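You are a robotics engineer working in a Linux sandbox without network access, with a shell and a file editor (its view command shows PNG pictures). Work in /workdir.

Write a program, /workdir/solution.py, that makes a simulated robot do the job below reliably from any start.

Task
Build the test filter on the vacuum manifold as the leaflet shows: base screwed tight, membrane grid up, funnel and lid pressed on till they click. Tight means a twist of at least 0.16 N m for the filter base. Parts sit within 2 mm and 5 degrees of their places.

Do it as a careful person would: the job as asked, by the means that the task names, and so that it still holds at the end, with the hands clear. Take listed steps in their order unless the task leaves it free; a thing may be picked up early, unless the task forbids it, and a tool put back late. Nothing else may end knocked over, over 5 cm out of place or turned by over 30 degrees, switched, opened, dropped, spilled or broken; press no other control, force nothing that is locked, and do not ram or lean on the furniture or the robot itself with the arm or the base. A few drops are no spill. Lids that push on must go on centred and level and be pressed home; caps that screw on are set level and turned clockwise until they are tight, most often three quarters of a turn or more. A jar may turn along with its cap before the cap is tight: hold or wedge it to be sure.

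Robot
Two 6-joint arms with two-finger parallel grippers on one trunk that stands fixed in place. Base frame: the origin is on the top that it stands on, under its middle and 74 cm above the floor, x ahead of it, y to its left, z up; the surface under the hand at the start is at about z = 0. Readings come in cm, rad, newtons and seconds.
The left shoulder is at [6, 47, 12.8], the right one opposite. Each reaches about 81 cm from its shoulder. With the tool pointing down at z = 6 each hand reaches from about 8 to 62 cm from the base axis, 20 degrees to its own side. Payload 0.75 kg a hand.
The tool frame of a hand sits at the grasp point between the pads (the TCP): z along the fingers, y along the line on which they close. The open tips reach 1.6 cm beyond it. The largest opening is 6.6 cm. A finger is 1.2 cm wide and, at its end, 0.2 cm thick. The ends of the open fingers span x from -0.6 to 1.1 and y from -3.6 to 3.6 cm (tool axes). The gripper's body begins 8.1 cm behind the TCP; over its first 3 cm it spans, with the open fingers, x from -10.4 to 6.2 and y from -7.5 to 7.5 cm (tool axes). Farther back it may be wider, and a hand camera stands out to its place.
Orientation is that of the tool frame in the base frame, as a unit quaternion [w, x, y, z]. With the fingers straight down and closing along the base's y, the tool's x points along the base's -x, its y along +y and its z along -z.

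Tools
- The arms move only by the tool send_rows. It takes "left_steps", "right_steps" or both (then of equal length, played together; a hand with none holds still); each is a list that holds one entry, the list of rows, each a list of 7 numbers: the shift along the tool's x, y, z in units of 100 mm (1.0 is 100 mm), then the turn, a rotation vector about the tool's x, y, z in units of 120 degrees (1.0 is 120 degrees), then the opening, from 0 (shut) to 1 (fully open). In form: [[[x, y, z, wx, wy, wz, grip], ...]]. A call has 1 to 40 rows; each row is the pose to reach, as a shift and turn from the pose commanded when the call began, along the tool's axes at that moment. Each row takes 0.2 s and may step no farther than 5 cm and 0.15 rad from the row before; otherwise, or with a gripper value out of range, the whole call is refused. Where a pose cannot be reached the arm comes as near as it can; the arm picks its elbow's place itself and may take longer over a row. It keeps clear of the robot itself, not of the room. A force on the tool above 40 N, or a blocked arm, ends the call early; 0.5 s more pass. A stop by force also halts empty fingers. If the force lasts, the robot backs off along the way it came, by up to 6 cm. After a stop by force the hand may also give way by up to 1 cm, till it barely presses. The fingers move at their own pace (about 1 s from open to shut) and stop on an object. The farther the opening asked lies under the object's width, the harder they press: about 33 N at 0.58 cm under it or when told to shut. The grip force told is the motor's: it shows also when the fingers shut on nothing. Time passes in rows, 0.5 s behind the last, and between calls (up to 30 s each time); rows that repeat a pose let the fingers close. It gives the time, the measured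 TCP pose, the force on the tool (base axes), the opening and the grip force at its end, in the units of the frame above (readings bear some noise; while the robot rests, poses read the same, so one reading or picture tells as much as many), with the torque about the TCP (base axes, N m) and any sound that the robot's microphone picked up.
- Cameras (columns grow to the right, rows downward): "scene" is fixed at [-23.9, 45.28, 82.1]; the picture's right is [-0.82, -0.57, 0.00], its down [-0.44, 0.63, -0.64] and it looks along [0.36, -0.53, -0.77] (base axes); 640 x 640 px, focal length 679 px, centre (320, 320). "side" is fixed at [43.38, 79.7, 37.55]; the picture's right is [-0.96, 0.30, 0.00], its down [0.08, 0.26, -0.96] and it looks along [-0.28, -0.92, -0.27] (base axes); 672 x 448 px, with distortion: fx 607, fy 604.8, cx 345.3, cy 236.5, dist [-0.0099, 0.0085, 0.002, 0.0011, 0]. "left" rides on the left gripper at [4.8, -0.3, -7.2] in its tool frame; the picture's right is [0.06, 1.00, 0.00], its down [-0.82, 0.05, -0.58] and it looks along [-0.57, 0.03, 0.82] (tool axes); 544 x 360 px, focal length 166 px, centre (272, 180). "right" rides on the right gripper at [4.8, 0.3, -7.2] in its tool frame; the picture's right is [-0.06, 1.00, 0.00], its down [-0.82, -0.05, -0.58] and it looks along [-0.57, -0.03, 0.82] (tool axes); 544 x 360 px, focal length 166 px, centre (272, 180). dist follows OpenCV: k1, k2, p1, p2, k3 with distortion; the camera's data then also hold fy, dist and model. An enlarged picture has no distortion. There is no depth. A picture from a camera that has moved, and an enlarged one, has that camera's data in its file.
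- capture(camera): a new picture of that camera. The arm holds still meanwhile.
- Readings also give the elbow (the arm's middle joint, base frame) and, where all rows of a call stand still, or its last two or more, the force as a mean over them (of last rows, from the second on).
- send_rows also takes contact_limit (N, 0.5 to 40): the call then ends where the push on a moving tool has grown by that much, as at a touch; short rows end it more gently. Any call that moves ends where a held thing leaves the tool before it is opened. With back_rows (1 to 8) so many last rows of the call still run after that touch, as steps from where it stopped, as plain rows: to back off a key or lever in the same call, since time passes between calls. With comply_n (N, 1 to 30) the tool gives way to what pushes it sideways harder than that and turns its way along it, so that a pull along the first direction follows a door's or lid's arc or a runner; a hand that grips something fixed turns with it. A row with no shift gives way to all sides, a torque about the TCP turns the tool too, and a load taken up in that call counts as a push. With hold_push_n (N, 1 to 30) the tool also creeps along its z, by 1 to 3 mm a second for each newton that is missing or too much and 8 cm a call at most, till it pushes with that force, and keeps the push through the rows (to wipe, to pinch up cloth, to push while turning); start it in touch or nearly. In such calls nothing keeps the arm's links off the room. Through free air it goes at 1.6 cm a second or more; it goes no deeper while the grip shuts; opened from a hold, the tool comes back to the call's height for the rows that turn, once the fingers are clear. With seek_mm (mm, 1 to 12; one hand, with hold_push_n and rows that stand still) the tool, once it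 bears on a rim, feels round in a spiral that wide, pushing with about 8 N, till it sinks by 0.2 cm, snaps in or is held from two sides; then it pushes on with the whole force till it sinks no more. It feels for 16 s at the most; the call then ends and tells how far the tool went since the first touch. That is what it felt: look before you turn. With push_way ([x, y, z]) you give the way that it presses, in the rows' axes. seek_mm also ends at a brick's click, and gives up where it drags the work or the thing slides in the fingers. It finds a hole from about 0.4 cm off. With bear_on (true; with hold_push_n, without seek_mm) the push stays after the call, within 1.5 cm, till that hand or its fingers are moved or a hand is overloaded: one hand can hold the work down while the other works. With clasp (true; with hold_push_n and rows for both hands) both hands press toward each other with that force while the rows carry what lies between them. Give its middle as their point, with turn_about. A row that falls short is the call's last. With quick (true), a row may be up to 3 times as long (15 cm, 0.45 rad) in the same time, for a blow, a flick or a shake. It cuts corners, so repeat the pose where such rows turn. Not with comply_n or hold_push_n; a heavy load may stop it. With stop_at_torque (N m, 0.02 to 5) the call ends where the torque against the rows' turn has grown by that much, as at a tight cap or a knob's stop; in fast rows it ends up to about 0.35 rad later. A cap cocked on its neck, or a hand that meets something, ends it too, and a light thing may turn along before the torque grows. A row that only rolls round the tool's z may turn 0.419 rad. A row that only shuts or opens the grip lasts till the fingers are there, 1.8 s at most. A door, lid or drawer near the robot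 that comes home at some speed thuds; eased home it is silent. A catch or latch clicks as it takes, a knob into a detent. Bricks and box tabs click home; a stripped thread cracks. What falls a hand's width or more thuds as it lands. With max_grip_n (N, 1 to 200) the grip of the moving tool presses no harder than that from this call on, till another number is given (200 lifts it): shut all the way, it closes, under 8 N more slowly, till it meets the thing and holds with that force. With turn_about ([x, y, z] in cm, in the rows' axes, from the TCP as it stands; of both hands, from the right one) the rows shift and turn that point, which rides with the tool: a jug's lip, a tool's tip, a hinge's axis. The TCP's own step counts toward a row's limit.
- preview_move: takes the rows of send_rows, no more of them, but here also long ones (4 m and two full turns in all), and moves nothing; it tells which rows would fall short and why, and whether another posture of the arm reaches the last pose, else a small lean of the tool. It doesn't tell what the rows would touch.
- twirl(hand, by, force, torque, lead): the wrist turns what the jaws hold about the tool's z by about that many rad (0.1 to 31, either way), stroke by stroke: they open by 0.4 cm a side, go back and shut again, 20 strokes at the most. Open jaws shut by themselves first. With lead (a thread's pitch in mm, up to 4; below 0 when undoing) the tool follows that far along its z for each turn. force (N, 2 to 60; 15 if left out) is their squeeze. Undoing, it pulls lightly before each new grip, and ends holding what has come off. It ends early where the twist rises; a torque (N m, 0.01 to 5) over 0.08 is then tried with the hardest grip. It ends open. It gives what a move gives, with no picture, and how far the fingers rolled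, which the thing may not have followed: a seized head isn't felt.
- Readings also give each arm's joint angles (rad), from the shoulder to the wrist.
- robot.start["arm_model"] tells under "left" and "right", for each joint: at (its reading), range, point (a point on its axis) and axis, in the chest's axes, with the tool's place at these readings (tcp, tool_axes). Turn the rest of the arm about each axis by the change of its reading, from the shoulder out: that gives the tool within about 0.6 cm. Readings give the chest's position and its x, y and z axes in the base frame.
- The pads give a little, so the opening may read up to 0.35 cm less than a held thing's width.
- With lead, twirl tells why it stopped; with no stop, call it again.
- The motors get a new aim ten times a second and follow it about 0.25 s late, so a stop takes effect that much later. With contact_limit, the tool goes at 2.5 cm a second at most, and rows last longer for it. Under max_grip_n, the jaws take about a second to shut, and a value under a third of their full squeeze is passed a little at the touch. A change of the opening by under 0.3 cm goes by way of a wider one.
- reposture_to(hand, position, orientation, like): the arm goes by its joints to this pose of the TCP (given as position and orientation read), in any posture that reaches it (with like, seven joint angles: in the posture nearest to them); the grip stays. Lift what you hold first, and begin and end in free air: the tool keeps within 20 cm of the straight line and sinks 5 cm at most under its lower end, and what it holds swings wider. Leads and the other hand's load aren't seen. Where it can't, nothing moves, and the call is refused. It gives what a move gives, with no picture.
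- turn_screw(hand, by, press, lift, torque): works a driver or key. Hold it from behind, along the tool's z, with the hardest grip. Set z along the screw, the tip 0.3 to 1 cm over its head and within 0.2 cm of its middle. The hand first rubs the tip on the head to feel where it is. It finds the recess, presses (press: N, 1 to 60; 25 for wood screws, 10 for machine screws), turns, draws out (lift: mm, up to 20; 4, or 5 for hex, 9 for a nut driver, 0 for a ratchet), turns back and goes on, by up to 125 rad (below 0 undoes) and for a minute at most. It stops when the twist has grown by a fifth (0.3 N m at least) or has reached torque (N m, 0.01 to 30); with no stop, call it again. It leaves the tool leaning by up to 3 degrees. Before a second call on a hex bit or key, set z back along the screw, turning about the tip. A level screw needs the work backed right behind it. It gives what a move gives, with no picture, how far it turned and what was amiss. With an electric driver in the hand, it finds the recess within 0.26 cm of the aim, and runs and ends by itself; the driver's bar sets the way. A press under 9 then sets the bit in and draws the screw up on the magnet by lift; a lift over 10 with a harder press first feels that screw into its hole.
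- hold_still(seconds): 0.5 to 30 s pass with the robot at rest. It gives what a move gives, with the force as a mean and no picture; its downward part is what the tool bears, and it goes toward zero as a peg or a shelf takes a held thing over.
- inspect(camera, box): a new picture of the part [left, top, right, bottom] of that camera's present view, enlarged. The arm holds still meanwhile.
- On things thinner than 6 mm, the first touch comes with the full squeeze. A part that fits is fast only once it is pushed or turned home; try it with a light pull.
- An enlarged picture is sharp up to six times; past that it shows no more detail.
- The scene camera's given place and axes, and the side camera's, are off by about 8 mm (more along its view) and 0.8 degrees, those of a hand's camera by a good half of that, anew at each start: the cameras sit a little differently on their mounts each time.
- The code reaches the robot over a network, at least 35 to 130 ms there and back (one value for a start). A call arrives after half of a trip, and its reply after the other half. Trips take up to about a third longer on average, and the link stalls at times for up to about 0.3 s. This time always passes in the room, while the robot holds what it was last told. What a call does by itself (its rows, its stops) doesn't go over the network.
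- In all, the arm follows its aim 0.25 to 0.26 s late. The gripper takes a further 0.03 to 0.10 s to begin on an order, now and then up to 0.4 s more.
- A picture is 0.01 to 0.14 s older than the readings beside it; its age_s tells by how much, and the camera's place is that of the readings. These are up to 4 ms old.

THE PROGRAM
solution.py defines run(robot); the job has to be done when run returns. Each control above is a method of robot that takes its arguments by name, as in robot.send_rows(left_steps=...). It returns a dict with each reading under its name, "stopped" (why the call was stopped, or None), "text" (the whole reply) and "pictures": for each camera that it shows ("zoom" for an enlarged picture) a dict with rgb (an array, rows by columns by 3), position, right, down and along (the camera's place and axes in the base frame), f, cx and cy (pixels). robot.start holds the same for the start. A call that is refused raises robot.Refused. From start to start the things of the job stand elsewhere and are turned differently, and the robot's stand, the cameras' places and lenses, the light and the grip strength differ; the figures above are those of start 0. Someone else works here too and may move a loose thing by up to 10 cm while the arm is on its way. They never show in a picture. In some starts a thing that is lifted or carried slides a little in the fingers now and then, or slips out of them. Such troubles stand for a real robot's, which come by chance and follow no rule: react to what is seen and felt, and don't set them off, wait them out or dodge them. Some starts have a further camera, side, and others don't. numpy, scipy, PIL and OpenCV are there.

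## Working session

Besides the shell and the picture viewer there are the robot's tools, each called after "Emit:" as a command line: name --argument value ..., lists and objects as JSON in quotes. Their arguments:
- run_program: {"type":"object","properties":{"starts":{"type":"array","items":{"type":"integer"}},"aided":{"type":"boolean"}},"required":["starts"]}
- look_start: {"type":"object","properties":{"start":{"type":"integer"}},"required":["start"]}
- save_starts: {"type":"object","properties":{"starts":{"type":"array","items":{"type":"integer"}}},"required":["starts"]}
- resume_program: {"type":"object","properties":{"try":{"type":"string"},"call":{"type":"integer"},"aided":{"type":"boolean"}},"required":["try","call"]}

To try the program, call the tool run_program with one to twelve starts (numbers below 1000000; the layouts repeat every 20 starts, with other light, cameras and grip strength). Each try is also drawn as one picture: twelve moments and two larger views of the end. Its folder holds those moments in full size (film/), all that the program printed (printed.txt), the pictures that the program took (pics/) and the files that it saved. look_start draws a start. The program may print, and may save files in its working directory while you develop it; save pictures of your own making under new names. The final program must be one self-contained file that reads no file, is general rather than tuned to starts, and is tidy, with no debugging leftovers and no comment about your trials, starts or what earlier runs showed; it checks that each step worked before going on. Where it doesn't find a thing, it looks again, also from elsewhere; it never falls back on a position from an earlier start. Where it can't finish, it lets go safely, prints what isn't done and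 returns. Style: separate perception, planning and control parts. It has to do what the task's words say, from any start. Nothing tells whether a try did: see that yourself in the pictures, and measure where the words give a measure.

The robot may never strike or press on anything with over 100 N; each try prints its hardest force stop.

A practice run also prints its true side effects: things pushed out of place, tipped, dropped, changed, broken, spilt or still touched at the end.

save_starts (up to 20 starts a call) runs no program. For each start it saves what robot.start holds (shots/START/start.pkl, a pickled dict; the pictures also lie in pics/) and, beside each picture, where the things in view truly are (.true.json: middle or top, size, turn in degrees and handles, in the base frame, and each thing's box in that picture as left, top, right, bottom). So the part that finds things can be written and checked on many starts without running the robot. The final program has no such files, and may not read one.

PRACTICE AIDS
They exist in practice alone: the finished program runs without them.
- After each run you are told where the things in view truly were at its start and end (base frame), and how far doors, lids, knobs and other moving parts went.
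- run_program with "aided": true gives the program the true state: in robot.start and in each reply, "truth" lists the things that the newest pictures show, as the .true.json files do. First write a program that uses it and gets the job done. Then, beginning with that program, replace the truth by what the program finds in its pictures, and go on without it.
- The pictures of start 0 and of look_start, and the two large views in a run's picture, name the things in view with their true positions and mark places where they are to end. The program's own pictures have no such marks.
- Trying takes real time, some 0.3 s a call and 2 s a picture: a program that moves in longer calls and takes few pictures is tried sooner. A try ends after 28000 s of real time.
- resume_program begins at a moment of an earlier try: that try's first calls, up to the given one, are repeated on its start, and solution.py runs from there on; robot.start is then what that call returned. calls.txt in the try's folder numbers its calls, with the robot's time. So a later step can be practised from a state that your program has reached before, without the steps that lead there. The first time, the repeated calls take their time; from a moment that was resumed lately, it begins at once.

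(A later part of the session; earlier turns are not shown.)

View /workdir/tmp/scenes2.png

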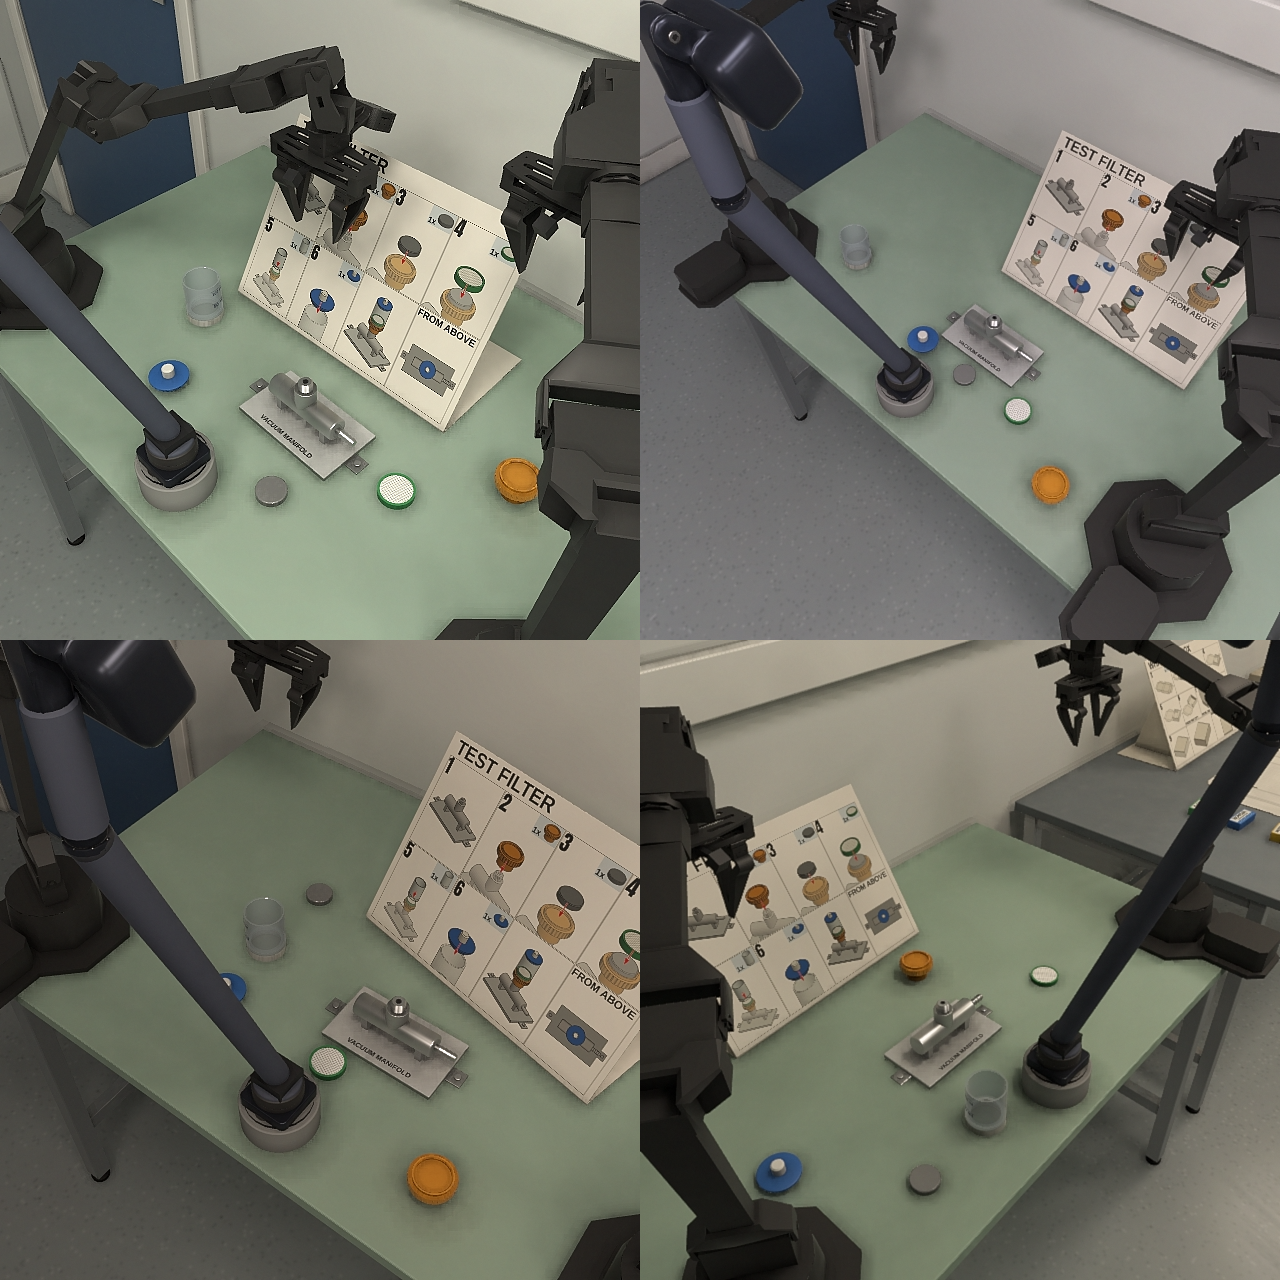

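View /workdir/tmp/scenes3.png

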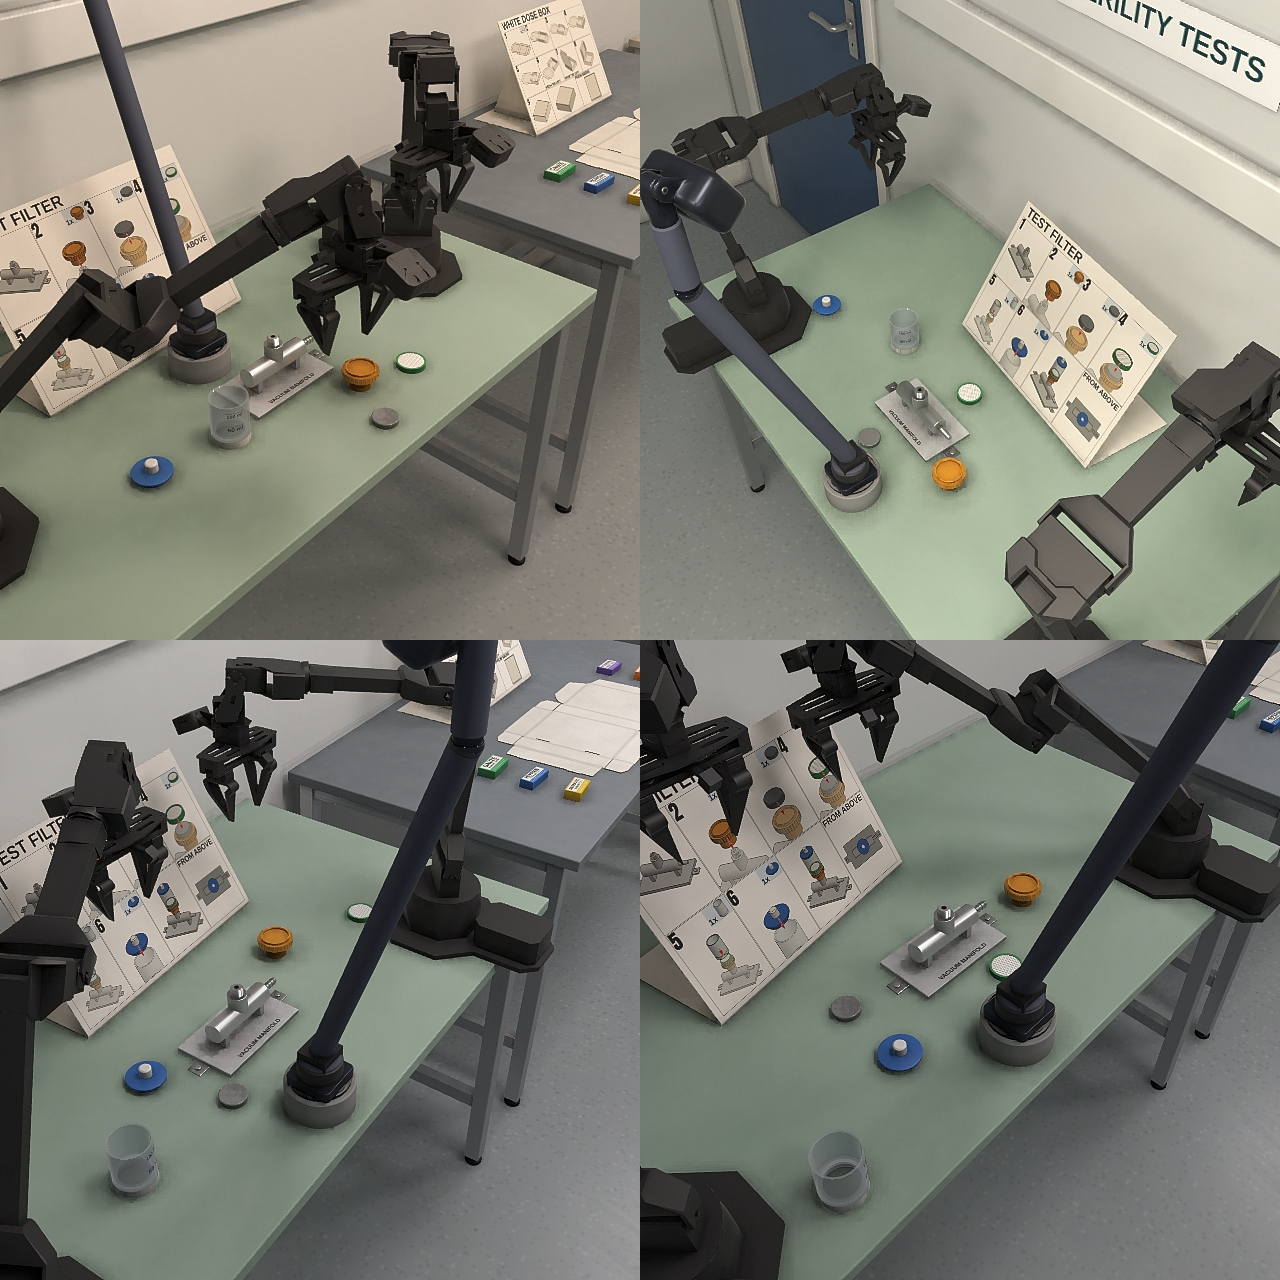

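View /workdir/tmp/scenes4.png

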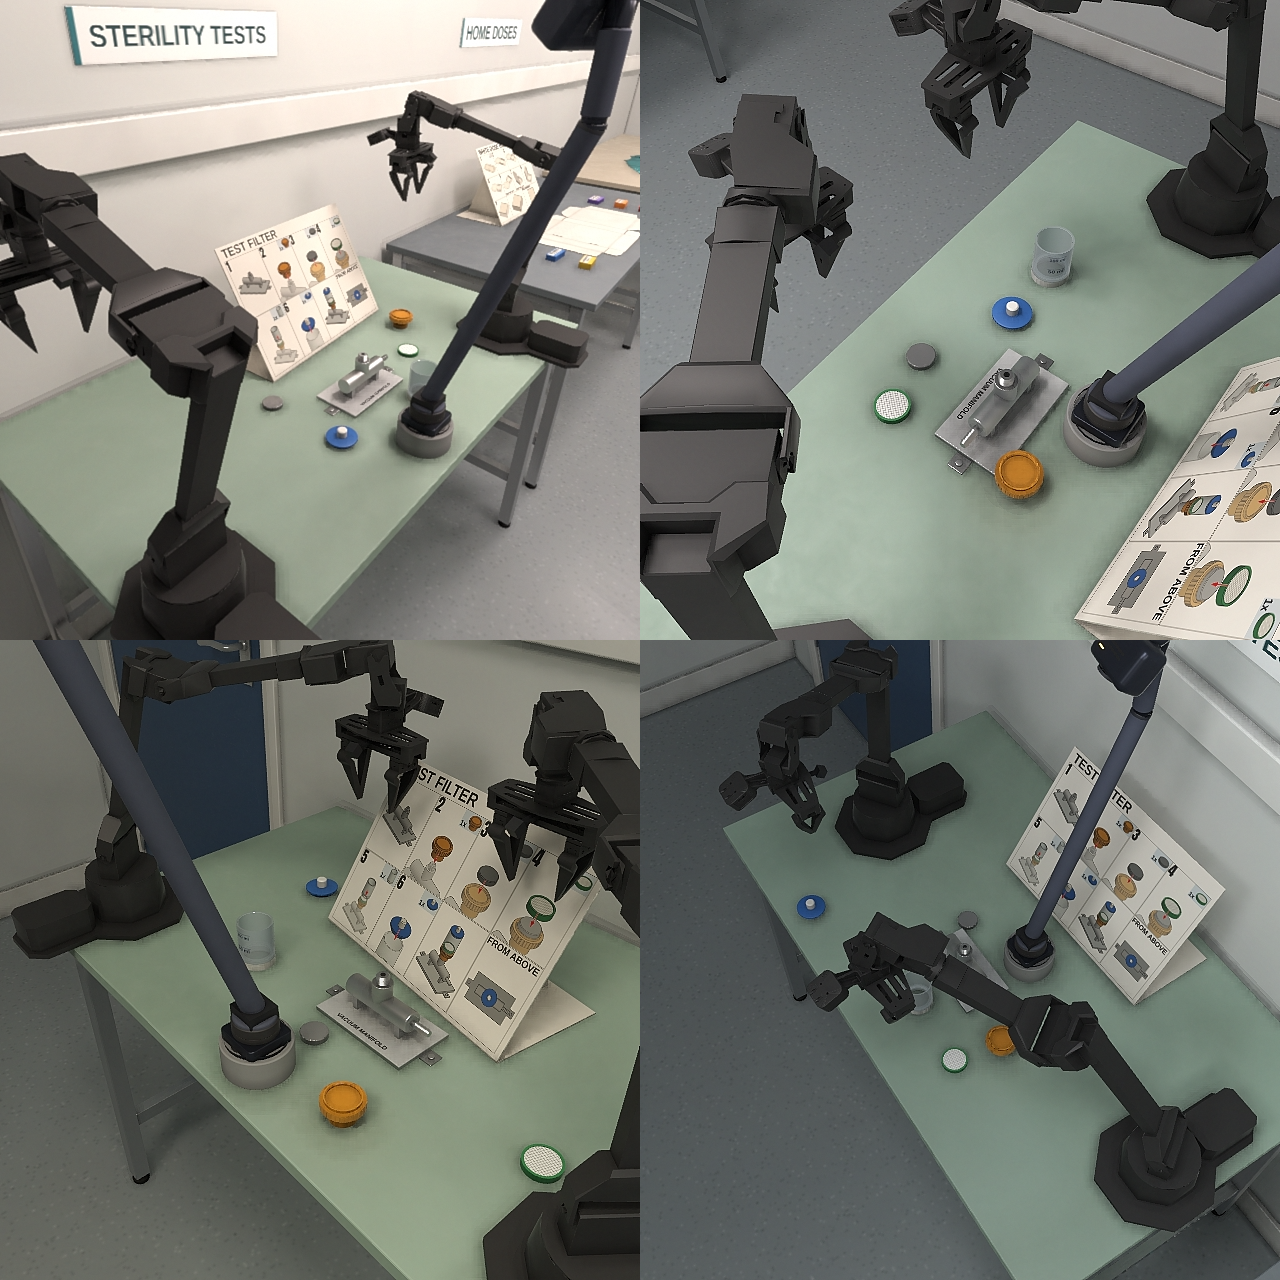

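```bash
cd /workdir; python3 -c "
import pickle, numpy as np
np.set_printoptions(precision=2,suppress=True)
for i in range(20):
    s=pickle.load(open(f'shots/{i}/start.pkl','rb'))
    p=s['pictures']
    print(i,'L',s['left_position'],'R',s['right_position'],'sh',s['arm_model']['left']['point'][1],s['arm_model']['right']['point'][1],s['chest position'])
    print('     scene',p['scene']['position'],p['scene']['along'],p['scene']['f'],'side',p['side']['position'] if 'side' in p else None,p['side']['along'],p['side']['f'], 'hand f',p['left']['f'],p['right']['f'], p['left']['rgb'].shape, p['side']['rgb'].shape)
"
```

```text
0 L [32.93, 13.17, 24.89] R [32.1, -14.93, 24.87] sh [6.0, 47.0, 0.0] [6.0, -47.0, 0.0] [-0.0, 0.0, 12.8]
     scene [-23.9   45.28  82.1 ] [ 0.36 -0.53 -0.77] 679.4 side [43.38 79.7  37.55] [-0.28 -0.92 -0.27] 607.0 hand f 165.9 165.9 (360, 544, 3) (448, 672, 3)
1 L [30.76, 17.72, 29.22] R [32.77, -13.53, 27.2] sh [6.0, 47.0, 0.0] [6.0, -47.0, 0.0] [0.01, 0.0, 12.81]
     scene [-29.66 -51.61  76.95] [ 0.43  0.53 -0.73] 744.8 side [-30.72  65.55  40.13] [ 0.46 -0.82 -0.34] 528.9 hand f 165.9 165.9 (360, 544, 3) (448, 672, 3)
2 L [27.75, 31.35, 35.14] R [30.04, -47.0, 32.61] sh [6.0, 47.0, 0.0] [6.0, -47.0, 0.0] [0.01, -0.0, 12.81]
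     scene [ 47.08 -56.29  85.94] [-0.33  0.61 -0.72] 738.9 side [32.39 71.04 54.17] [-0.18 -0.85 -0.49] 587.1 hand f 165.9 165.9 (360, 544, 3) (448, 672, 3)
3 L [33.11, 25.6, 24.98] R [30.07, -47.02, 32.64] sh [6.0, 47.0, 0.0] [6.0, -47.0, 0.0] [0.0, -0.01, 12.8]
     scene [-26.37  72.42 111.74] [ 0.29 -0.6  -0.75] 815.1 side [-47.31 -69.54  46.19] [ 0.68  0.66 -0.32] 519.5 hand f 165.9 165.9 (360, 544, 3) (448, 672, 3)
4 L [29.41, 33.38, 30.38] R [30.04, -47.01, 32.63] sh [6.0, 47.0, 0.0] [6.0, -47.0, 0.0] [0.01, -0.01, 12.79]
     scene [-33.31 -69.97 124.53] [ 0.41  0.5  -0.76] 820.0 side [  6.47 -92.92  50.86] [ 0.07  0.93 -0.35] 623.4 hand f 165.9 165.9 (360, 544, 3) (448, 672, 3)
5 L [33.79, 10.63, 24.89] R [32.62, -13.77, 27.63] sh [6.0, 47.0, 0.0] [6.0, -47.0, 0.0] [0.01, 0.01, 12.81]
     scene [-24.16  51.74  76.52] [ 0.35 -0.63 -0.69] 703.4 side [-51.99 -44.04  51.36] [ 0.71  0.58 -0.39] 623.4 hand f 165.9 165.9 (360, 544, 3) (448, 672, 3)
6 L [33.45, 11.75, 24.86] R [33.46, -11.71, 24.89] sh [6.0, 47.0, 0.0] [6.0, -47.0, 0.0] [0.02, -0.0, 12.79]
     scene [-37.41  55.94 107.11] [ 0.4  -0.53 -0.75] 879.2 side [-34.09 -70.37  47.61] [ 0.55  0.75 -0.36] 623.4 hand f 165.9 165.9 (360, 544, 3) (448, 672, 3)
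7 L [28.93, 2.39, 24.78] R [33.65, -24.84, 27.37] sh [6.0, 47.0, 0.0] [6.0, -47.0, 0.0] [0.01, 0.0, 12.78]
     scene [ 71.06  74.85 151.22] [-0.28 -0.49 -0.83] 879.2 side [81.93 56.52 33.36] [-0.63 -0.74 -0.25] 623.4 hand f 165.9 165.9 (360, 544, 3) (448, 672, 3)
8 L [28.85, 3.15, 24.74] R [30.48, -28.73, 34.04] sh [6.0, 47.0, 0.0] [6.0, -47.0, 0.0] [0.0, 0.02, 12.81]
     scene [-28.15 -53.87  82.46] [ 0.51  0.52 -0.69] 767.1 side [-28.1   70.57  45.21] [ 0.42 -0.84 -0.33] 623.4 hand f 165.9 165.9 (360, 544, 3) (448, 672, 3)
9 L [39.6, 47.1, 27.21] R [34.16, -28.62, 27.63] sh [6.0, 47.0, 0.0] [6.0, -47.0, 0.0] [-0.0, -0.01, 12.8]
     scene [-31.57 -40.41  92.33] [ 0.44  0.39 -0.81] 580.8 side [ -61.36 -100.31   44.84] [ 0.59  0.77 -0.22] 623.4 hand f 165.9 165.9 (360, 544, 3) (448, 672, 3)
10 L [40.43, 31.88, 24.93] R [30.03, -47.02, 32.59] sh [6.0, 47.0, 0.0] [6.0, -47.0, 0.0] [0.0, -0.01, 12.81]
     scene [-40.05 -38.13  93.92] [ 0.51  0.39 -0.76] 852.0 side [-85.45 -78.47  71.12] [ 0.76  0.5  -0.41] 623.4 hand f 165.9 165.9 (360, 544, 3) (448, 672, 3)
11 L [26.58, 32.35, 35.59] R [30.07, -46.97, 32.61] sh [6.0, 47.0, 0.0] [6.0, -47.0, 0.0] [-0.02, -0.0, 12.81]
     scene [-33.52  57.98  76.96] [ 0.52 -0.57 -0.64] 669.2 side [-45.86 -76.71  39.54] [ 0.64  0.73 -0.22] 526.0 hand f 165.9 165.9 (360, 544, 3) (448, 672, 3)
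12 L [28.65, 20.88, 29.66] R [35.11, -4.9, 24.7] sh [6.0, 47.0, 0.0] [6.0, -47.0, 0.0] [-0.03, 0.01, 12.81]
     scene [ 90.61 -71.4   85.05] [-0.56  0.62 -0.56] 867.8 side [53.31 75.45 37.48] [-0.34 -0.9  -0.27] 600.0 hand f 165.9 165.9 (360, 544, 3) (448, 672, 3)
13 L [35.85, 42.37, 27.81] R [30.09, -47.01, 32.66] sh [6.0, 47.0, 0.0] [6.0, -47.0, 0.0] [-0.01, 0.01, 12.82]
     scene [-32.57 -72.46 120.68] [ 0.43  0.54 -0.72] 799.8 side [-40.79 -74.01  55.03] [ 0.63  0.68 -0.36] 577.8 hand f 165.9 165.9 (360, 544, 3) (448, 672, 3)
14 L [28.91, 3.2, 24.74] R [32.57, -26.31, 25.05] sh [6.0, 47.0, 0.0] [6.0, -47.0, 0.0] [-0.01, -0.01, 12.79]
     scene [-46.75  70.31  91.21] [ 0.44 -0.65 -0.62] 879.2 side [-117.16  142.73   92.08] [ 0.59 -0.72 -0.36] 623.4 hand f 165.9 165.9 (360, 544, 3) (448, 672, 3)
15 L [28.37, 21.35, 29.77] R [35.1, -5.04, 24.77] sh [6.0, 47.0, 0.0] [6.0, -47.0, 0.0] [0.01, 0.0, 12.8]
     scene [-33.55  49.43  74.49] [ 0.47 -0.53 -0.71] 706.3 side [-34.93 -65.6   34.83] [ 0.49  0.85 -0.22] 623.4 hand f 165.9 165.9 (360, 544, 3) (448, 672, 3)
16 L [30.06, 46.97, 31.9] R [31.49, -39.95, 32.34] sh [6.0, 47.0, 0.0] [6.0, -47.0, 0.0] [0.02, 0.01, 12.8]
     scene [-35.53  72.44  67.78] [ 0.56 -0.67 -0.48] 545.8 side [ 20.97 -85.77  50.02] [-0.09  0.89 -0.44] 546.5 hand f 165.9 165.9 (360, 544, 3) (448, 672, 3)
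17 L [30.69, 17.7, 24.96] R [27.22, -10.04, 28.84] sh [6.0, 47.0, 0.0] [6.0, -47.0, 0.0] [-0.01, 0.0, 12.8]
     scene [-11.93  44.39  78.99] [ 0.37 -0.5  -0.78] 692.7 side [ 83.24 -98.65  44.83] [-0.52  0.82 -0.22] 623.4 hand f 165.9 165.9 (360, 544, 3) (448, 672, 3)
18 L [33.05, 12.78, 24.84] R [30.21, -18.46, 24.89] sh [6.0, 47.0, 0.0] [6.0, -47.0, 0.0] [0.02, 0.01, 12.81]
     scene [-39.43 -60.72  70.42] [ 0.52  0.61 -0.59] 726.8 side [-25.09  75.37  48.56] [ 0.41 -0.84 -0.34] 623.4 hand f 165.9 165.9 (360, 544, 3) (448, 672, 3)
19 L [34.98, 6.12, 24.74] R [29.97, -29.26, 33.45] sh [6.0, 47.0, 0.0] [6.0, -47.0, 0.0] [-0.0, -0.0, 12.8]
     scene [ 62.7   71.17 150.96] [-0.29 -0.46 -0.84] 879.2 side [  79.49 -111.03   51.81] [-0.45  0.83 -0.33] 623.4 hand f 165.9 165.9 (360, 544, 3) (448, 672, 3)
```

```bash
cd /workdir; cat > solution.py <<'EOF'
import numpy as np, cv2
def run(robot):
    print(robot.start.keys())
    print(robot.start.get('truth'))
    def z(cam, box, name):
        r = robot.inspect(camera=cam, box=box)
        p = r['pictures']['zoom']
        print(name, {k:(v if k!='rgb' else v.shape) for k,v in p.items()}, list(r.keys()))
        cv2.imwrite(name+'.png', p['rgb'][:,:,::-1])
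    z('scene',[360,80,640,470],'leaflet')
    z('scene',[420,130,560,270],'leaf12')
    z('scene',[500,190,640,350],'leaf34')
    z('scene',[370,220,520,360],'leaf56')
    z('scene',[470,300,640,450],'leaf78')
    z('scene',[320,330,470,470],'manifold')
    z('scene',[390,500,470,580],'base')
    z('scene',[290,390,360,460],'ring')
    z('scene',[220,245,310,335],'funnel')
EOF
```

```text
(no output)
```

Emit:
run_program --starts '[10]' --aided true

```text
start 10: the program ran to its end; ended at 1 s after 9 calls; force stops 0; side effects: none; picture: runs/002_start10/film.png
truly, at the start (base frame, cm): support disc middle [33.7, 19.5, 0.5], turned -33.0 degrees; membrane ring middle [9.7, -0.1, 0.5], turned 153.0 degrees; filter base middle [3.1, -20.1, 1.8], turned 33.0 degrees; filter funnel middle [20.9, 19.4, 3.8], turned -125.0 degrees; vented lid middle [10.7, 18.4, 1.3], turned 45.0 degrees; leaflet middle [38.5, -11.5, 13.3], turned -104.0 degrees
truly, at the end (base frame, cm): support disc middle [33.7, 19.5, 0.5], turned -33.0 degrees; membrane ring middle [9.7, -0.1, 0.5], turned 153.0 degrees; filter base middle [3.1, -20.1, 1.8], turned 33.0 degrees; filter funnel middle [20.9, 19.4, 3.8], turned -125.0 degrees; vented lid middle [10.7, 18.4, 1.3], turned 45.0 degrees; leaflet middle [38.5, -11.5, 13.3], turned -104.0 degrees
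truth', 'pictures']
leaf34 {'position': array([-40.05, -38.13,  93.92]), 'right': array([ 0.6065, -0.7951,  0.    ]), 'down': array([-0.6074, -0.4633, -0.6453]), 'along': array([ 0.5131,  0.3914, -0.7639]), 'f': 3408.0, 'cx': -640.0, 'cy': 520.0, 'age_s': 0.025, 'rgb': (640, 640, 3)} ['stopped', 'text', '4.00 times; it has an f, cx and cy of its own', 'truth', 'pictures']
leaf56 {'position': array([-40.05, -38.13,  93.92]), 'right': array([ 0.6065, -0.7951,  0.    ]), 'down': array([-0.6074, -0.4633, -0.6453]), 'along': array([ 0.5131,  0.3914, -0.7639]), 'f': 3635.2, 'cx': -213.3, 'cy': 448.0, 'age_s': 0.045, 'rgb': (640, 640, 3)} ['stopped', 'text', '4.27 times; it has an f, cx and cy of its own', 'truth', 'pictures']
leaf78 {'position': array([-40.05, -38.13,  93.92]), 'right': array([ 0.6065, -0.7951,  0.    ]), 'down': array([-0.6074, -0.4633, -0.6453]), 'along': array([ 0.5131,  0.3914, -0.7639]), 'f': 3207.6, 'cx': -564.7, 'cy': 112.9, 'age_s': 0.041, 'rgb': (640, 640, 3)} ['stopped', 'text', '3.76 times; it has an f, cx and cy of its own', 'truth', 'pictures']
manifold {'position': array([-40.05, -38.13,  93.92]), 'right': array([ 0.6065, -0.7951,  0.    ]), 'down': array([-0.6074, -0.4633, -0.6453]), 'along': array([ 0.5131,  0.3914, -0.7639]), 'f': 3635.2, 'cx': 0.0, 'cy': -21.3, 'age_s': 0.028, 'rgb': (640, 640, 3)} ['stopped', 'text', '4.27 times; it has an f, cx and cy of its own', 'truth', 'pictures']
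base {'position': array([-40.05, -38.13,  93.92]), 'right': array([ 0.6065, -0.7951,  0.    ]), 'down': array([-0.6074, -0.4633, -0.6453]), 'along': array([ 0.5131,  0.3914, -0.7639]), 'f': 6816.0, 'cx': -560.0, 'cy': -1440.0, 'age_s': 0.024, 'rgb': (640, 640, 3)} ['stopped', 'text', '8.00 times; it has an f, cx and cy of its own', 'truth', 'pictures']
ring {'position': array([-40.05, -38.13,  93.92]), 'right': array([ 0.6065, -0.7951,  0.    ]), 'down': array([-0.6074, -0.4633, -0.6453]), 'along': array([ 0.5131,  0.3914, -0.7639]), 'f': 7789.8, 'cx': 274.3, 'cy': -640.0, 'age_s': 0.043, 'rgb': (640, 640, 3)} ['stopped', 'text', '9.14 times; it has an f, cx and cy of its own', 'truth', 'pictures']
funnel {'position': array([-40.05, -38.13,  93.92]), 'right': array([ 0.6065, -0.7951,  0.    ]), 'down': array([-0.6074, -0.4633, -0.6453]), 'along': array([ 0.5131,  0.3914, -0.7639]), 'f': 6058.7, 'cx': 711.1, 'cy': 533.3, 'age_s': 0.04, 'rgb': (640, 640, 3)} ['stopped', 'text', '7.11 times; it has an f, cx and cy of its own', 'truth', 'pictures']
```

```bash
cd /workdir; ls -R runs/002_start10 | head -40; head -c 3000 runs/002_start10/printed.txt; cd runs/002_start10; python3 -c "
import cv2,numpy as np,glob
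def f(n): 
    p=glob.glob('**/'+n+'.png',recursive=True)[0]; return cv2.resize(cv2.imread(p),(640,640))
cv2.imwrite('/workdir/tmp/a.png',np.vstack([np.hstack([f('leaf12'),f('leaf34')]),np.hstack([f('leaf56'),f('leaf78')])]))
cv2.imwrite('/workdir/tmp/b.png',np.vstack([np.hstack([f('manifold'),f('base')]),np.hstack([f('ring'),f('funnel')])]))
"
```

```text
runs/002_start10:
base.png
calls.txt
film
film.png
funnel.png
leaf12.png
leaf34.png
leaf56.png
leaf78.png
leaflet.png
manifold.png
pics
printed.txt
ring.png
solution.py

runs/002_start10/film:
00_0s.png
01_0s.png
02_0s.png
03_0s.png
04_0s.png
05_0s.png
06_1s.png
07_1s.png
08_1s.png
09_1s.png
10_1s.png
11_1s.png

runs/002_start10/pics:
000_left.json
000_left.png
000_right.json
000_right.png
000_scene.json
000_scene.png
000_side.json
000_side.png
dict_keys(['stopped', 'text', 'time', 'left_position', 'left_orientation', 'left_ft_force', 'left_ft_torque', 'left_width', 'left_grip_force', 'left_joint angles', 'left_elbow', 'right_position', 'right_orientation', 'right_ft_force', 'right_ft_torque', 'right_width', 'right_grip_force', 'right_joint angles', 'right_elbow', 'chest position', 'chest axes', 'truth', 'pictures', 'arm_model'])
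[{'name': 'support disc', 'centre': [33.7, 19.5, 0.5], 'size': [4.2, 4.2, 1.0], 'yaw': -33.0, 'tilt': 0, 'foot_top_z': [0.0, 1.0]}, {'name': 'membrane ring', 'centre': [9.7, -0.1, 0.5], 'size': [4.9, 4.9, 1.0], 'yaw': 153.0, 'tilt': 0, 'foot_top_z': [0.0, 1.0]}, {'name': 'filter base', 'centre': [3.1, -20.1, 1.8], 'size': [5.8, 5.8, 3.6], 'yaw': 33.0, 'tilt': 0, 'foot_top_z': [0.0, 3.6]}, {'name': 'filter funnel', 'centre': [20.9, 19.4, 3.8], 'size': [5.8, 5.8, 7.5], 'yaw': -125.0, 'tilt': 0, 'foot_top_z': [0.0, 7.5]}, {'name': 'vented lid', 'centre': [10.7, 18.4, 1.3], 'size': [5.9, 5.9, 2.6], 'yaw': 45.0, 'tilt': 0, 'foot_top_z': [0.0, 2.6]}, {'name': 'leaflet', 'centre': [38.5, -11.5, 13.3], 'size': [42.0, 19.3, 26.5], 'yaw': -104.0, 'tilt': 0, 'foot_top_z': [0.0, 26.5]}]
leaflet {'position': array([-40.05, -38.13,  93.92]), 'right': array([ 0.6065, -0.7951,  0.    ]), 'down': array([-0.6074, -0.4633, -0.6453]), 'along': array([ 0.5131,  0.3914, -0.7639]), 'f': 1398.2, 'cx': 114.9, 'cy': 393.8, 'age_s': 0.033, 'rgb': (640, 640, 3)} ['stopped', 'text', '1.64 times; it has an f, cx and cy of its own', 'truth', 'pictures']
leaf12 {'position': array([-40.05, -38.13,  93.92]), 'right': array([ 0.6065, -0.7951,  0.    ]), 'down': array([-0.6074, -0.4633, -0.6453]), 'along': array([ 0.5131,  0.3914, -0.7639]), 'f': 3894.9, 'cx': -457.1, 'cy': 868.6, 'age_s': 0.029, 'rgb': (640, 640, 3)} ['stopped', 'text', '4.57 times; it has an f, cx and cy of its own', 'truth', 'pictures']
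leaf34 {'position': array([-40.05, -38.13,  93.92]), 'right': array([ 0.6065, -0.7951,  0.    ]), 'down': array([-0.6074, -0.4633, -0.6453]), 'along': array([ 0.5131,  0.3914, -0.7639]), 'f': 3408.0, 'cx': -640.0, 'cy': 520.0, 'age_s': 0.025, 'rgb': (640, 640, 3)} ['stopped', 'text', '4.00 times; it has an f, cx and cy of its own', 'truth', 'pictures']
leaf56 {'position': array([-40.05, -38.13,  93.92]), 'right': array([ 0.6065, -0.7951,  0.    ]), 'down': array([-0.6074, -0.4633, -0.6453]), 'along': array([ 0.5131,  0.3914, -0.7639]), 'f': 3635.2, 'cx': -213.3, 'cy': 448.0, 'age_s': 0.045, 'rgb': (640, 640, 3)} ['stopped', 'text', '4.27 times; it has an f, cx and cy of its own', 'truth', 'pictures']
leaf78 {'position': array([-40.05, -38.13,  93.92]), 'right': array([ 0.6065, -0.7951,  0.    ]), 'down': array([-0.6074, -0.4633, -0.6453]), 'along': array([ 0.5131,  0.3914, -0.7639]), 'f': 3207.6, 'cx': -564.7, 'cy': 112.9, 'age_s': 0.041, 'rgb': (640, 640, 3)} ['stopped', 'text', '3.76 times; it has an f, cx and cy of its own', 'truth', 'pictures']
manifold {'position': array([-40.05, -38.13,  
```

View /workdir/tmp/a.png

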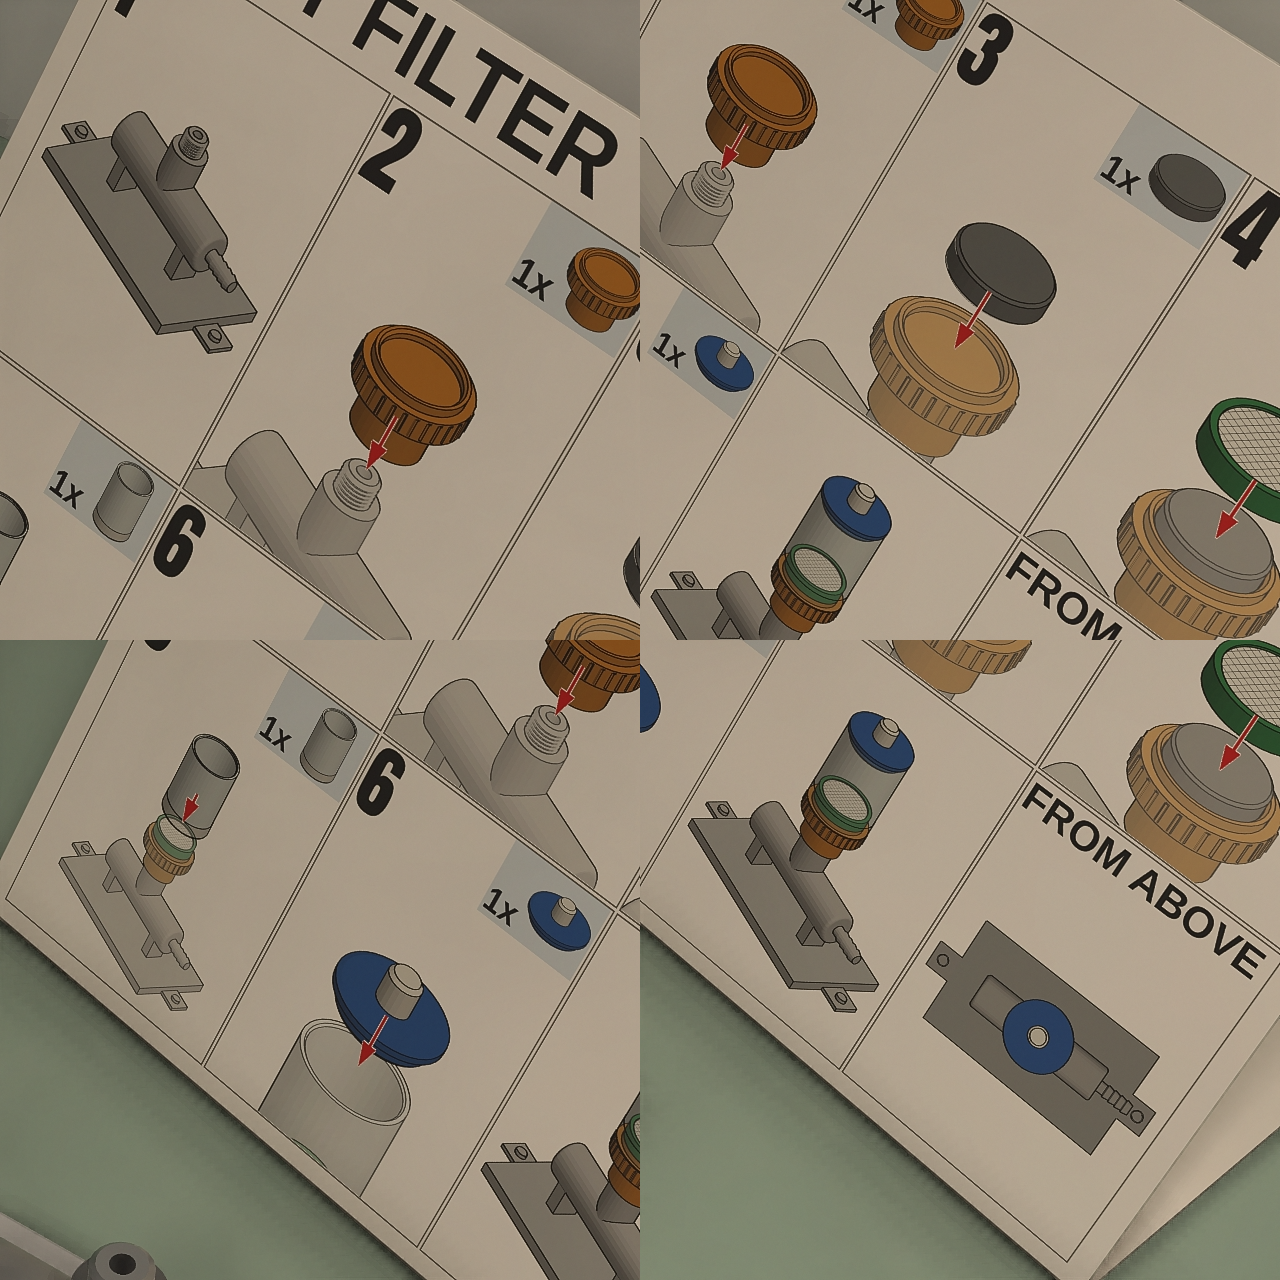

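View /workdir/tmp/b.png

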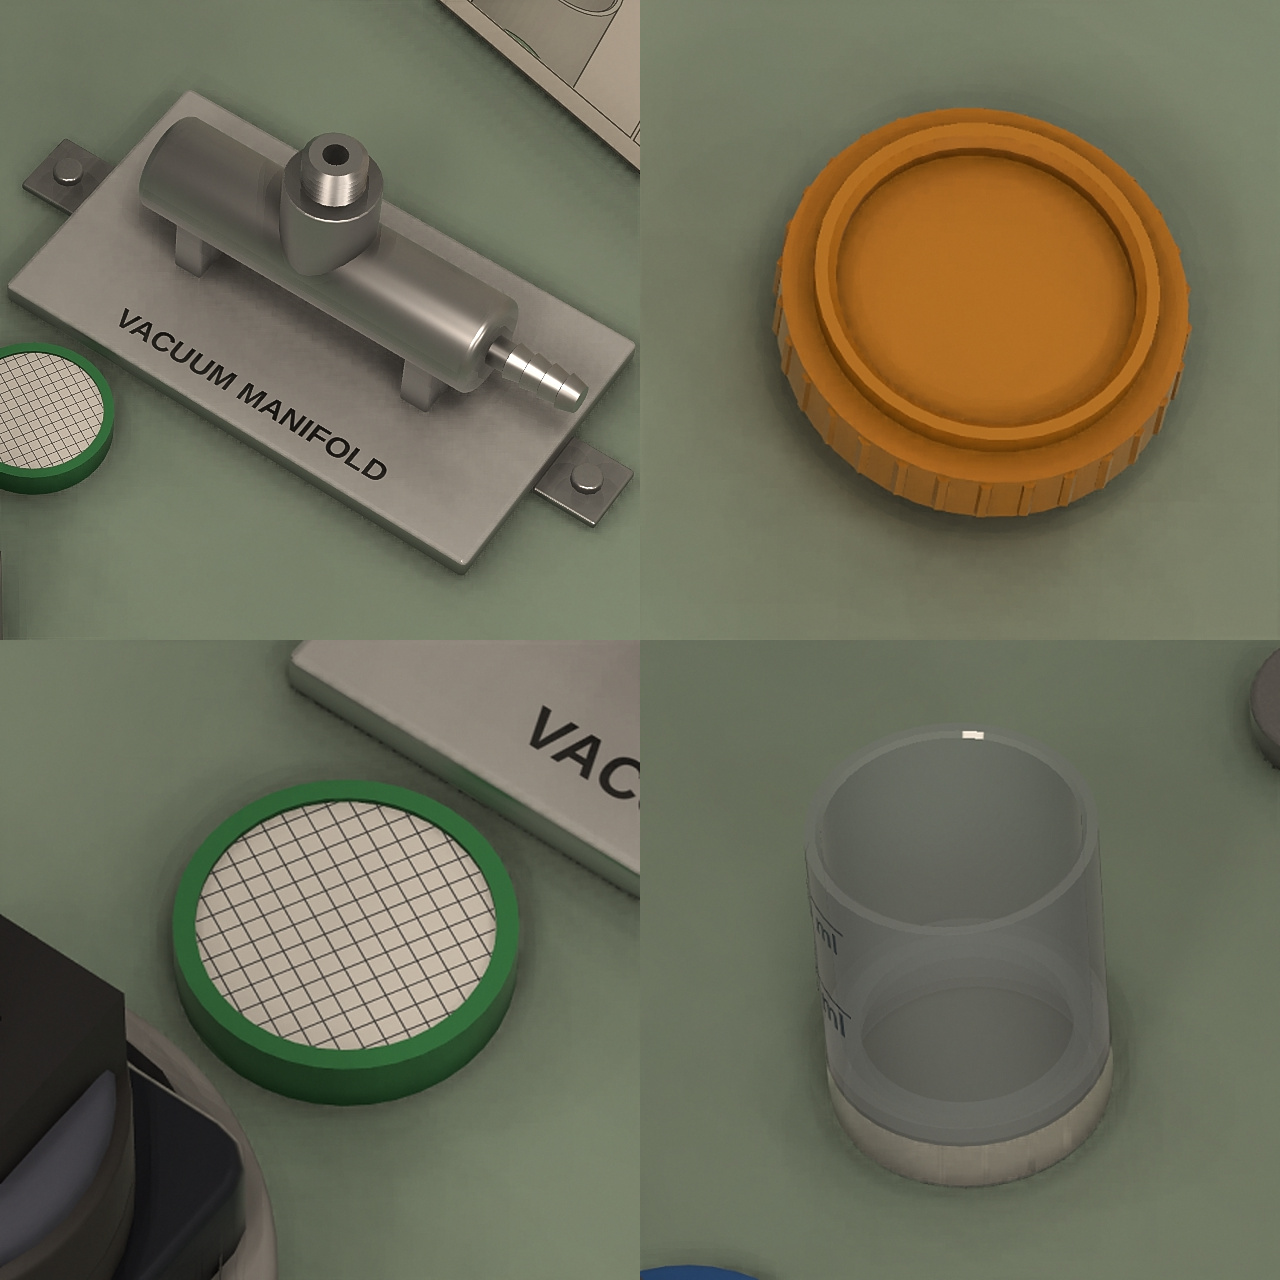

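```bash
cd /workdir; cat > lib.py <<'EOF'
import numpy as np, cv2, pickle, time
from scipy.spatial.transform import Rotation as Rot
np.set_printoptions(precision=2, suppress=True, linewidth=150)
def qmat(q): return Rot.from_quat([q[1],q[2],q[3],q[0]]).as_matrix()
def down(yaw):
    return Rot.from_euler('z',yaw).as_matrix() @ np.diag([-1.,1,-1])
class Bot:
    def __init__(s, robot):
        s.r=robot; s.last=robot.start; s.grip={'left':1.,'right':1.}; s.log=[]
    def pose(s,h): return np.array(s.last[h+'_position']), qmat(s.last[h+'_orientation'])
    def rows(s,h,p,R,step=4.0,rstep=0.13,grip=None):
        p0,R0=s.pose(h)
        d=R0.T@(np.array(p)-p0); w=Rot.from_matrix(R0.T@R).as_rotvec()
        n=int(max(1,np.ceil(np.linalg.norm(d)/step),np.ceil(np.linalg.norm(w)/rstep)))
        g=s.grip[h] if grip is None else grip
        return [list(d*k/n/10)+list(w*k/n/(2*np.pi/3))+[g] for k in range(1,n+1)]
    def send(s,h,rows,**k):
        s.last=s.r.send_rows(**{h+'_steps':[[[float(x) for x in r] for r in rows]]},**k); s.grip[h]=rows[-1][6]
        return s.last
    def move(s,h,p,R,n=1,**k):
        for i in range(n):
            r=s.send(h,s.rows(h,p,R,step=k.get('step',4.0)),**{a:b for a,b in k.items() if a!='step'})
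            p1,R1=s.pose(h)
            print(h,'t',r['time'],'err',p1-p,np.degrees(Rot.from_matrix(R1@R.T).as_rotvec()),'F',r[h+'_ft_force'],r['stopped'])
    def snap(s,cam,name,box=None):
        r=s.r.capture(camera=cam) if box is None else s.r.inspect(camera=cam,box=[int(b) for b in box])
        p=r['pictures'][cam if box is None else 'zoom']
        cv2.imwrite(name+'.png',p['rgb'][:,:,::-1])
        pickle.dump({'pic':p,'last':{k:v for k,v in s.last.items() if k!='pictures'},'truth':r.get('truth'),'cam':cam},open(name+'.pkl','wb'))
        return p
def proj(p,X):
    d=np.asarray(X,float)-p['position']; z=d@p['along']
    return np.stack([p['cx']+p['f']*(d@p['right'])/z,p['cy']+p['f']*(d@p['down'])/z],-1)
def boxat(p,X,r):
    u=proj(p,X); z=(np.asarray(X)-p['position'])@p['along']; h=p['f']*r/z; H,W=p['rgb'].shape[:2]
    return [max(0,u[0]-h*W/H),max(0,u[1]-h),min(W,u[0]+h*W/H),min(H,u[1]+h)]
EOF
cat > solution.py <<'EOF'
import sys; sys.path.insert(0,'/workdir')
from lib import *
def run(robot):
    b=Bot(robot)
    T={t['name']:np.array(t['centre']) for t in robot.start['truth']}
    T['manifold']=np.array([19,-5,4])
    for n,c in T.items():
        if n=='leaflet': continue
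        for cam in ['side','scene']:
            b.snap(cam,cam+'_'+n.split()[-1],boxat(robot.start['pictures'][cam],c,10 if n=='manifold' else 5))
    c=T['filter base']
    b.move('right',c+[0,0,14],down(0),n=3)
    print(b.last['text']); print(b.last.keys())
    p=b.snap('right','r_base14'); b.snap('right','r_base14z',boxat(p,c,5))
    b.move('right',c+[0,0,7],down(0),n=3)
    p=b.snap('right','r_base7'); b.snap('right','r_base7z',boxat(p,c,5))
    b.move('right',c+[0,0,16],down(0),n=1)
    b.move('left',[30,30,25],down(0),n=1)
    b.move('right',[20,-5,18],down(0),n=3)
    p=b.snap('right','r_man18'); b.snap('right','r_man18z',boxat(p,T['manifold'],9))
    b.snap('right','r_man18zz',boxat(p,T['manifold']+[0,0,3],3))
    b.move('right',[20,-5,18],down(1.0),n=3)
    p=b.snap('right','r_man18b'); b.snap('right','r_man18bz',boxat(p,T['manifold'],9))
    b.move('right',[20,-5,18],down(2.0),n=3)
    p=b.snap('right','r_man18c'); b.snap('right','r_man18cz',boxat(p,T['manifold'],9))
    b.move('right',[20,-5,18],down(0.0),n=1)
    b.move('right',[20,-5,18],down(-1.0),n=3)
    p=b.snap('right','r_man18d'); b.snap('right','r_man18dz',boxat(p,T['manifold'],9))
EOF
```

```text
(no output)
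```

Emit:
run_program --starts '[0]' --aided true

```text
start 0: the program ran to its end; ended at 31 s after 46 calls; force stops 0; side effects: none; picture: runs/003_start0/film.png
truly, at the start (base frame, cm): support disc middle [31.2, 22.0, 0.5], turned 89.0 degrees; membrane ring middle [16.1, -36.8, 0.5], turned -167.0 degrees; filter base middle [28.6, -19.3, 1.8], turned 140.0 degrees; filter funnel middle [28.5, 1.0, 3.8], turned 145.0 degrees; vented lid middle [10.1, 32.0, 1.3], turned 159.0 degrees; leaflet middle [51.2, -4.2, 13.3], turned -89.0 degrees
truly, at the end (base frame, cm): support disc middle [31.2, 22.0, 0.5], turned 89.0 degrees; membrane ring middle [16.1, -36.8, 0.5], turned -167.0 degrees; filter base middle [28.6, -19.3, 1.8], turned 140.0 degrees; filter funnel middle [28.5, 1.0, 3.8], turned 145.0 degrees; vented lid middle [10.1, 32.0, 1.3], turned 159.0 degrees; leaflet middle [51.2, -4.2, 13.3], turned -89.0 degrees
ue: [-0.16, -0.14, -0.03]
left_width: 6.6
left_grip_force: 0.1
left_joint angles: [0.899, 0.276, 0.0, 1.133, 0.0, 1.749, 0.897]
left_elbow: [14.55, 35.94, 40.03]
right_position: [28.57, -19.38, 15.65]
right_orientation: [0.001, 0.003, 1.0, -0.001]
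right_ft_force: [1.6, 2.2, -2.8]
right_ft_torque: [0.14, -0.06, 0.05]
right_width: 6.6
right_grip_force: 0.1
right_joint angles: [0.887, 0.019, 0.0, 1.789, -0.002, 1.333, 0.892]
right_elbow: [9.92, -41.74, 42.66]
right joints allow a turn about the tool's z of: [2.094, -3.84]
chest position: [-0.0, 0.0, 12.8]
chest axes: [[1.0, 0.0, 0.0], [0.0, 1.0, 0.0], [0.0, 0.0, 1.0]]
dict_keys(['stopped', 'text', 'time', 'left_position', 'left_orientation', 'left_ft_force', 'left_ft_torque', 'left_width', 'left_grip_force', 'left_joint angles', 'left_elbow', 'right_position', 'right_orientation', 'right_ft_force', 'right_ft_torque', 'right_width', 'right_grip_force', 'right_joint angles', 'right_elbow', "right joints allow a turn about the tool's z of", 'chest position', 'chest axes', 'truth', 'pictures'])
right t 6.1 err [0.05 0.25 1.4 ] [ 1.6  -1.15 -0.23] F [-0.1, 0.8, 4.2] None
right t 7.0 err [-0.04  0.04 -0.09] [0.11 0.11 0.34] F [0.1, 0.8, 4.2] None
right t 7.8 err [ 0.05 -0.06 -0.17] [0.11 0.23 0.11] F [-2.6, -2.6, 1.0] None
right t 9.4 err [ 0.09  0.19 -1.56] [-1.6   1.37  0.  ] F [1.4, -0.1, -4.7] None
left t 11.0 err [ 0.29 -0.28 -0.25] [0.11 0.46 0.11] F [7.3, -5.8, 5.6] None
right t 12.7 err [-0.09 -0.41  1.26] [ 0.92 -1.26  0.  ] F [-3.4, -10.9, -4.4] None
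right t 13.5 err [-0.15  0.06 -0.02] [-0.34 -0.34  0.  ] F [-3.0, -10.2, -2.7] None
right t 14.3 err [-0.06  0.07 -0.04] [-0.23  0.   -0.11] F [-3.9, -10.3, -3.1] None
right t 17.0 err [ 0.07  0.12 -0.01] [ 0.1   0.05 -0.48] F [0.1, -1.0, 1.7] None
right t 17.9 err [ 0.1   0.13 -0.06] [ 0.05 -0.1   0.03] F [1.0, 5.1, 4.3] None
right t 18.7 err [ 0.08  0.1  -0.17] [-0.05  0.1  -0.07] F [1.8, 6.2, 3.9] None
right t 21.3 err [ 0.05 -0.11 -0.5 ] [-0.48  0.31 -0.25] F [3.0, 7.7, 1.9] None
right t 22.1 err [ 0.03 -0.14 -0.47] [-0.67  0.02  0.22] F [-2.1, -2.8, -5.2] None
right t 23.0 err [-0.06 -0.06 -0.31] [-0.39  0.25  0.16] F [0.2, -0.7, -5.8] None
right t 27.1 err [0.03 0.08 0.2 ] [0.23 0.   0.57] F [1.2, 3.1, -3.0] None
right t 29.3 err [-0.01  0.12  0.26] [ 0.36 -0.06  0.07] F [-1.1, -0.6, -3.7] None
right t 30.2 err [-0.02  0.09  0.21] [ 0.26 -0.01 -0.19] F [3.2, 8.8, 2.6] None
right t 31.0 err [-0.07 -0.03 -0.07] [ 0.05  0.1  -0.19] F [3.5, 11.0, 3.1] None
```

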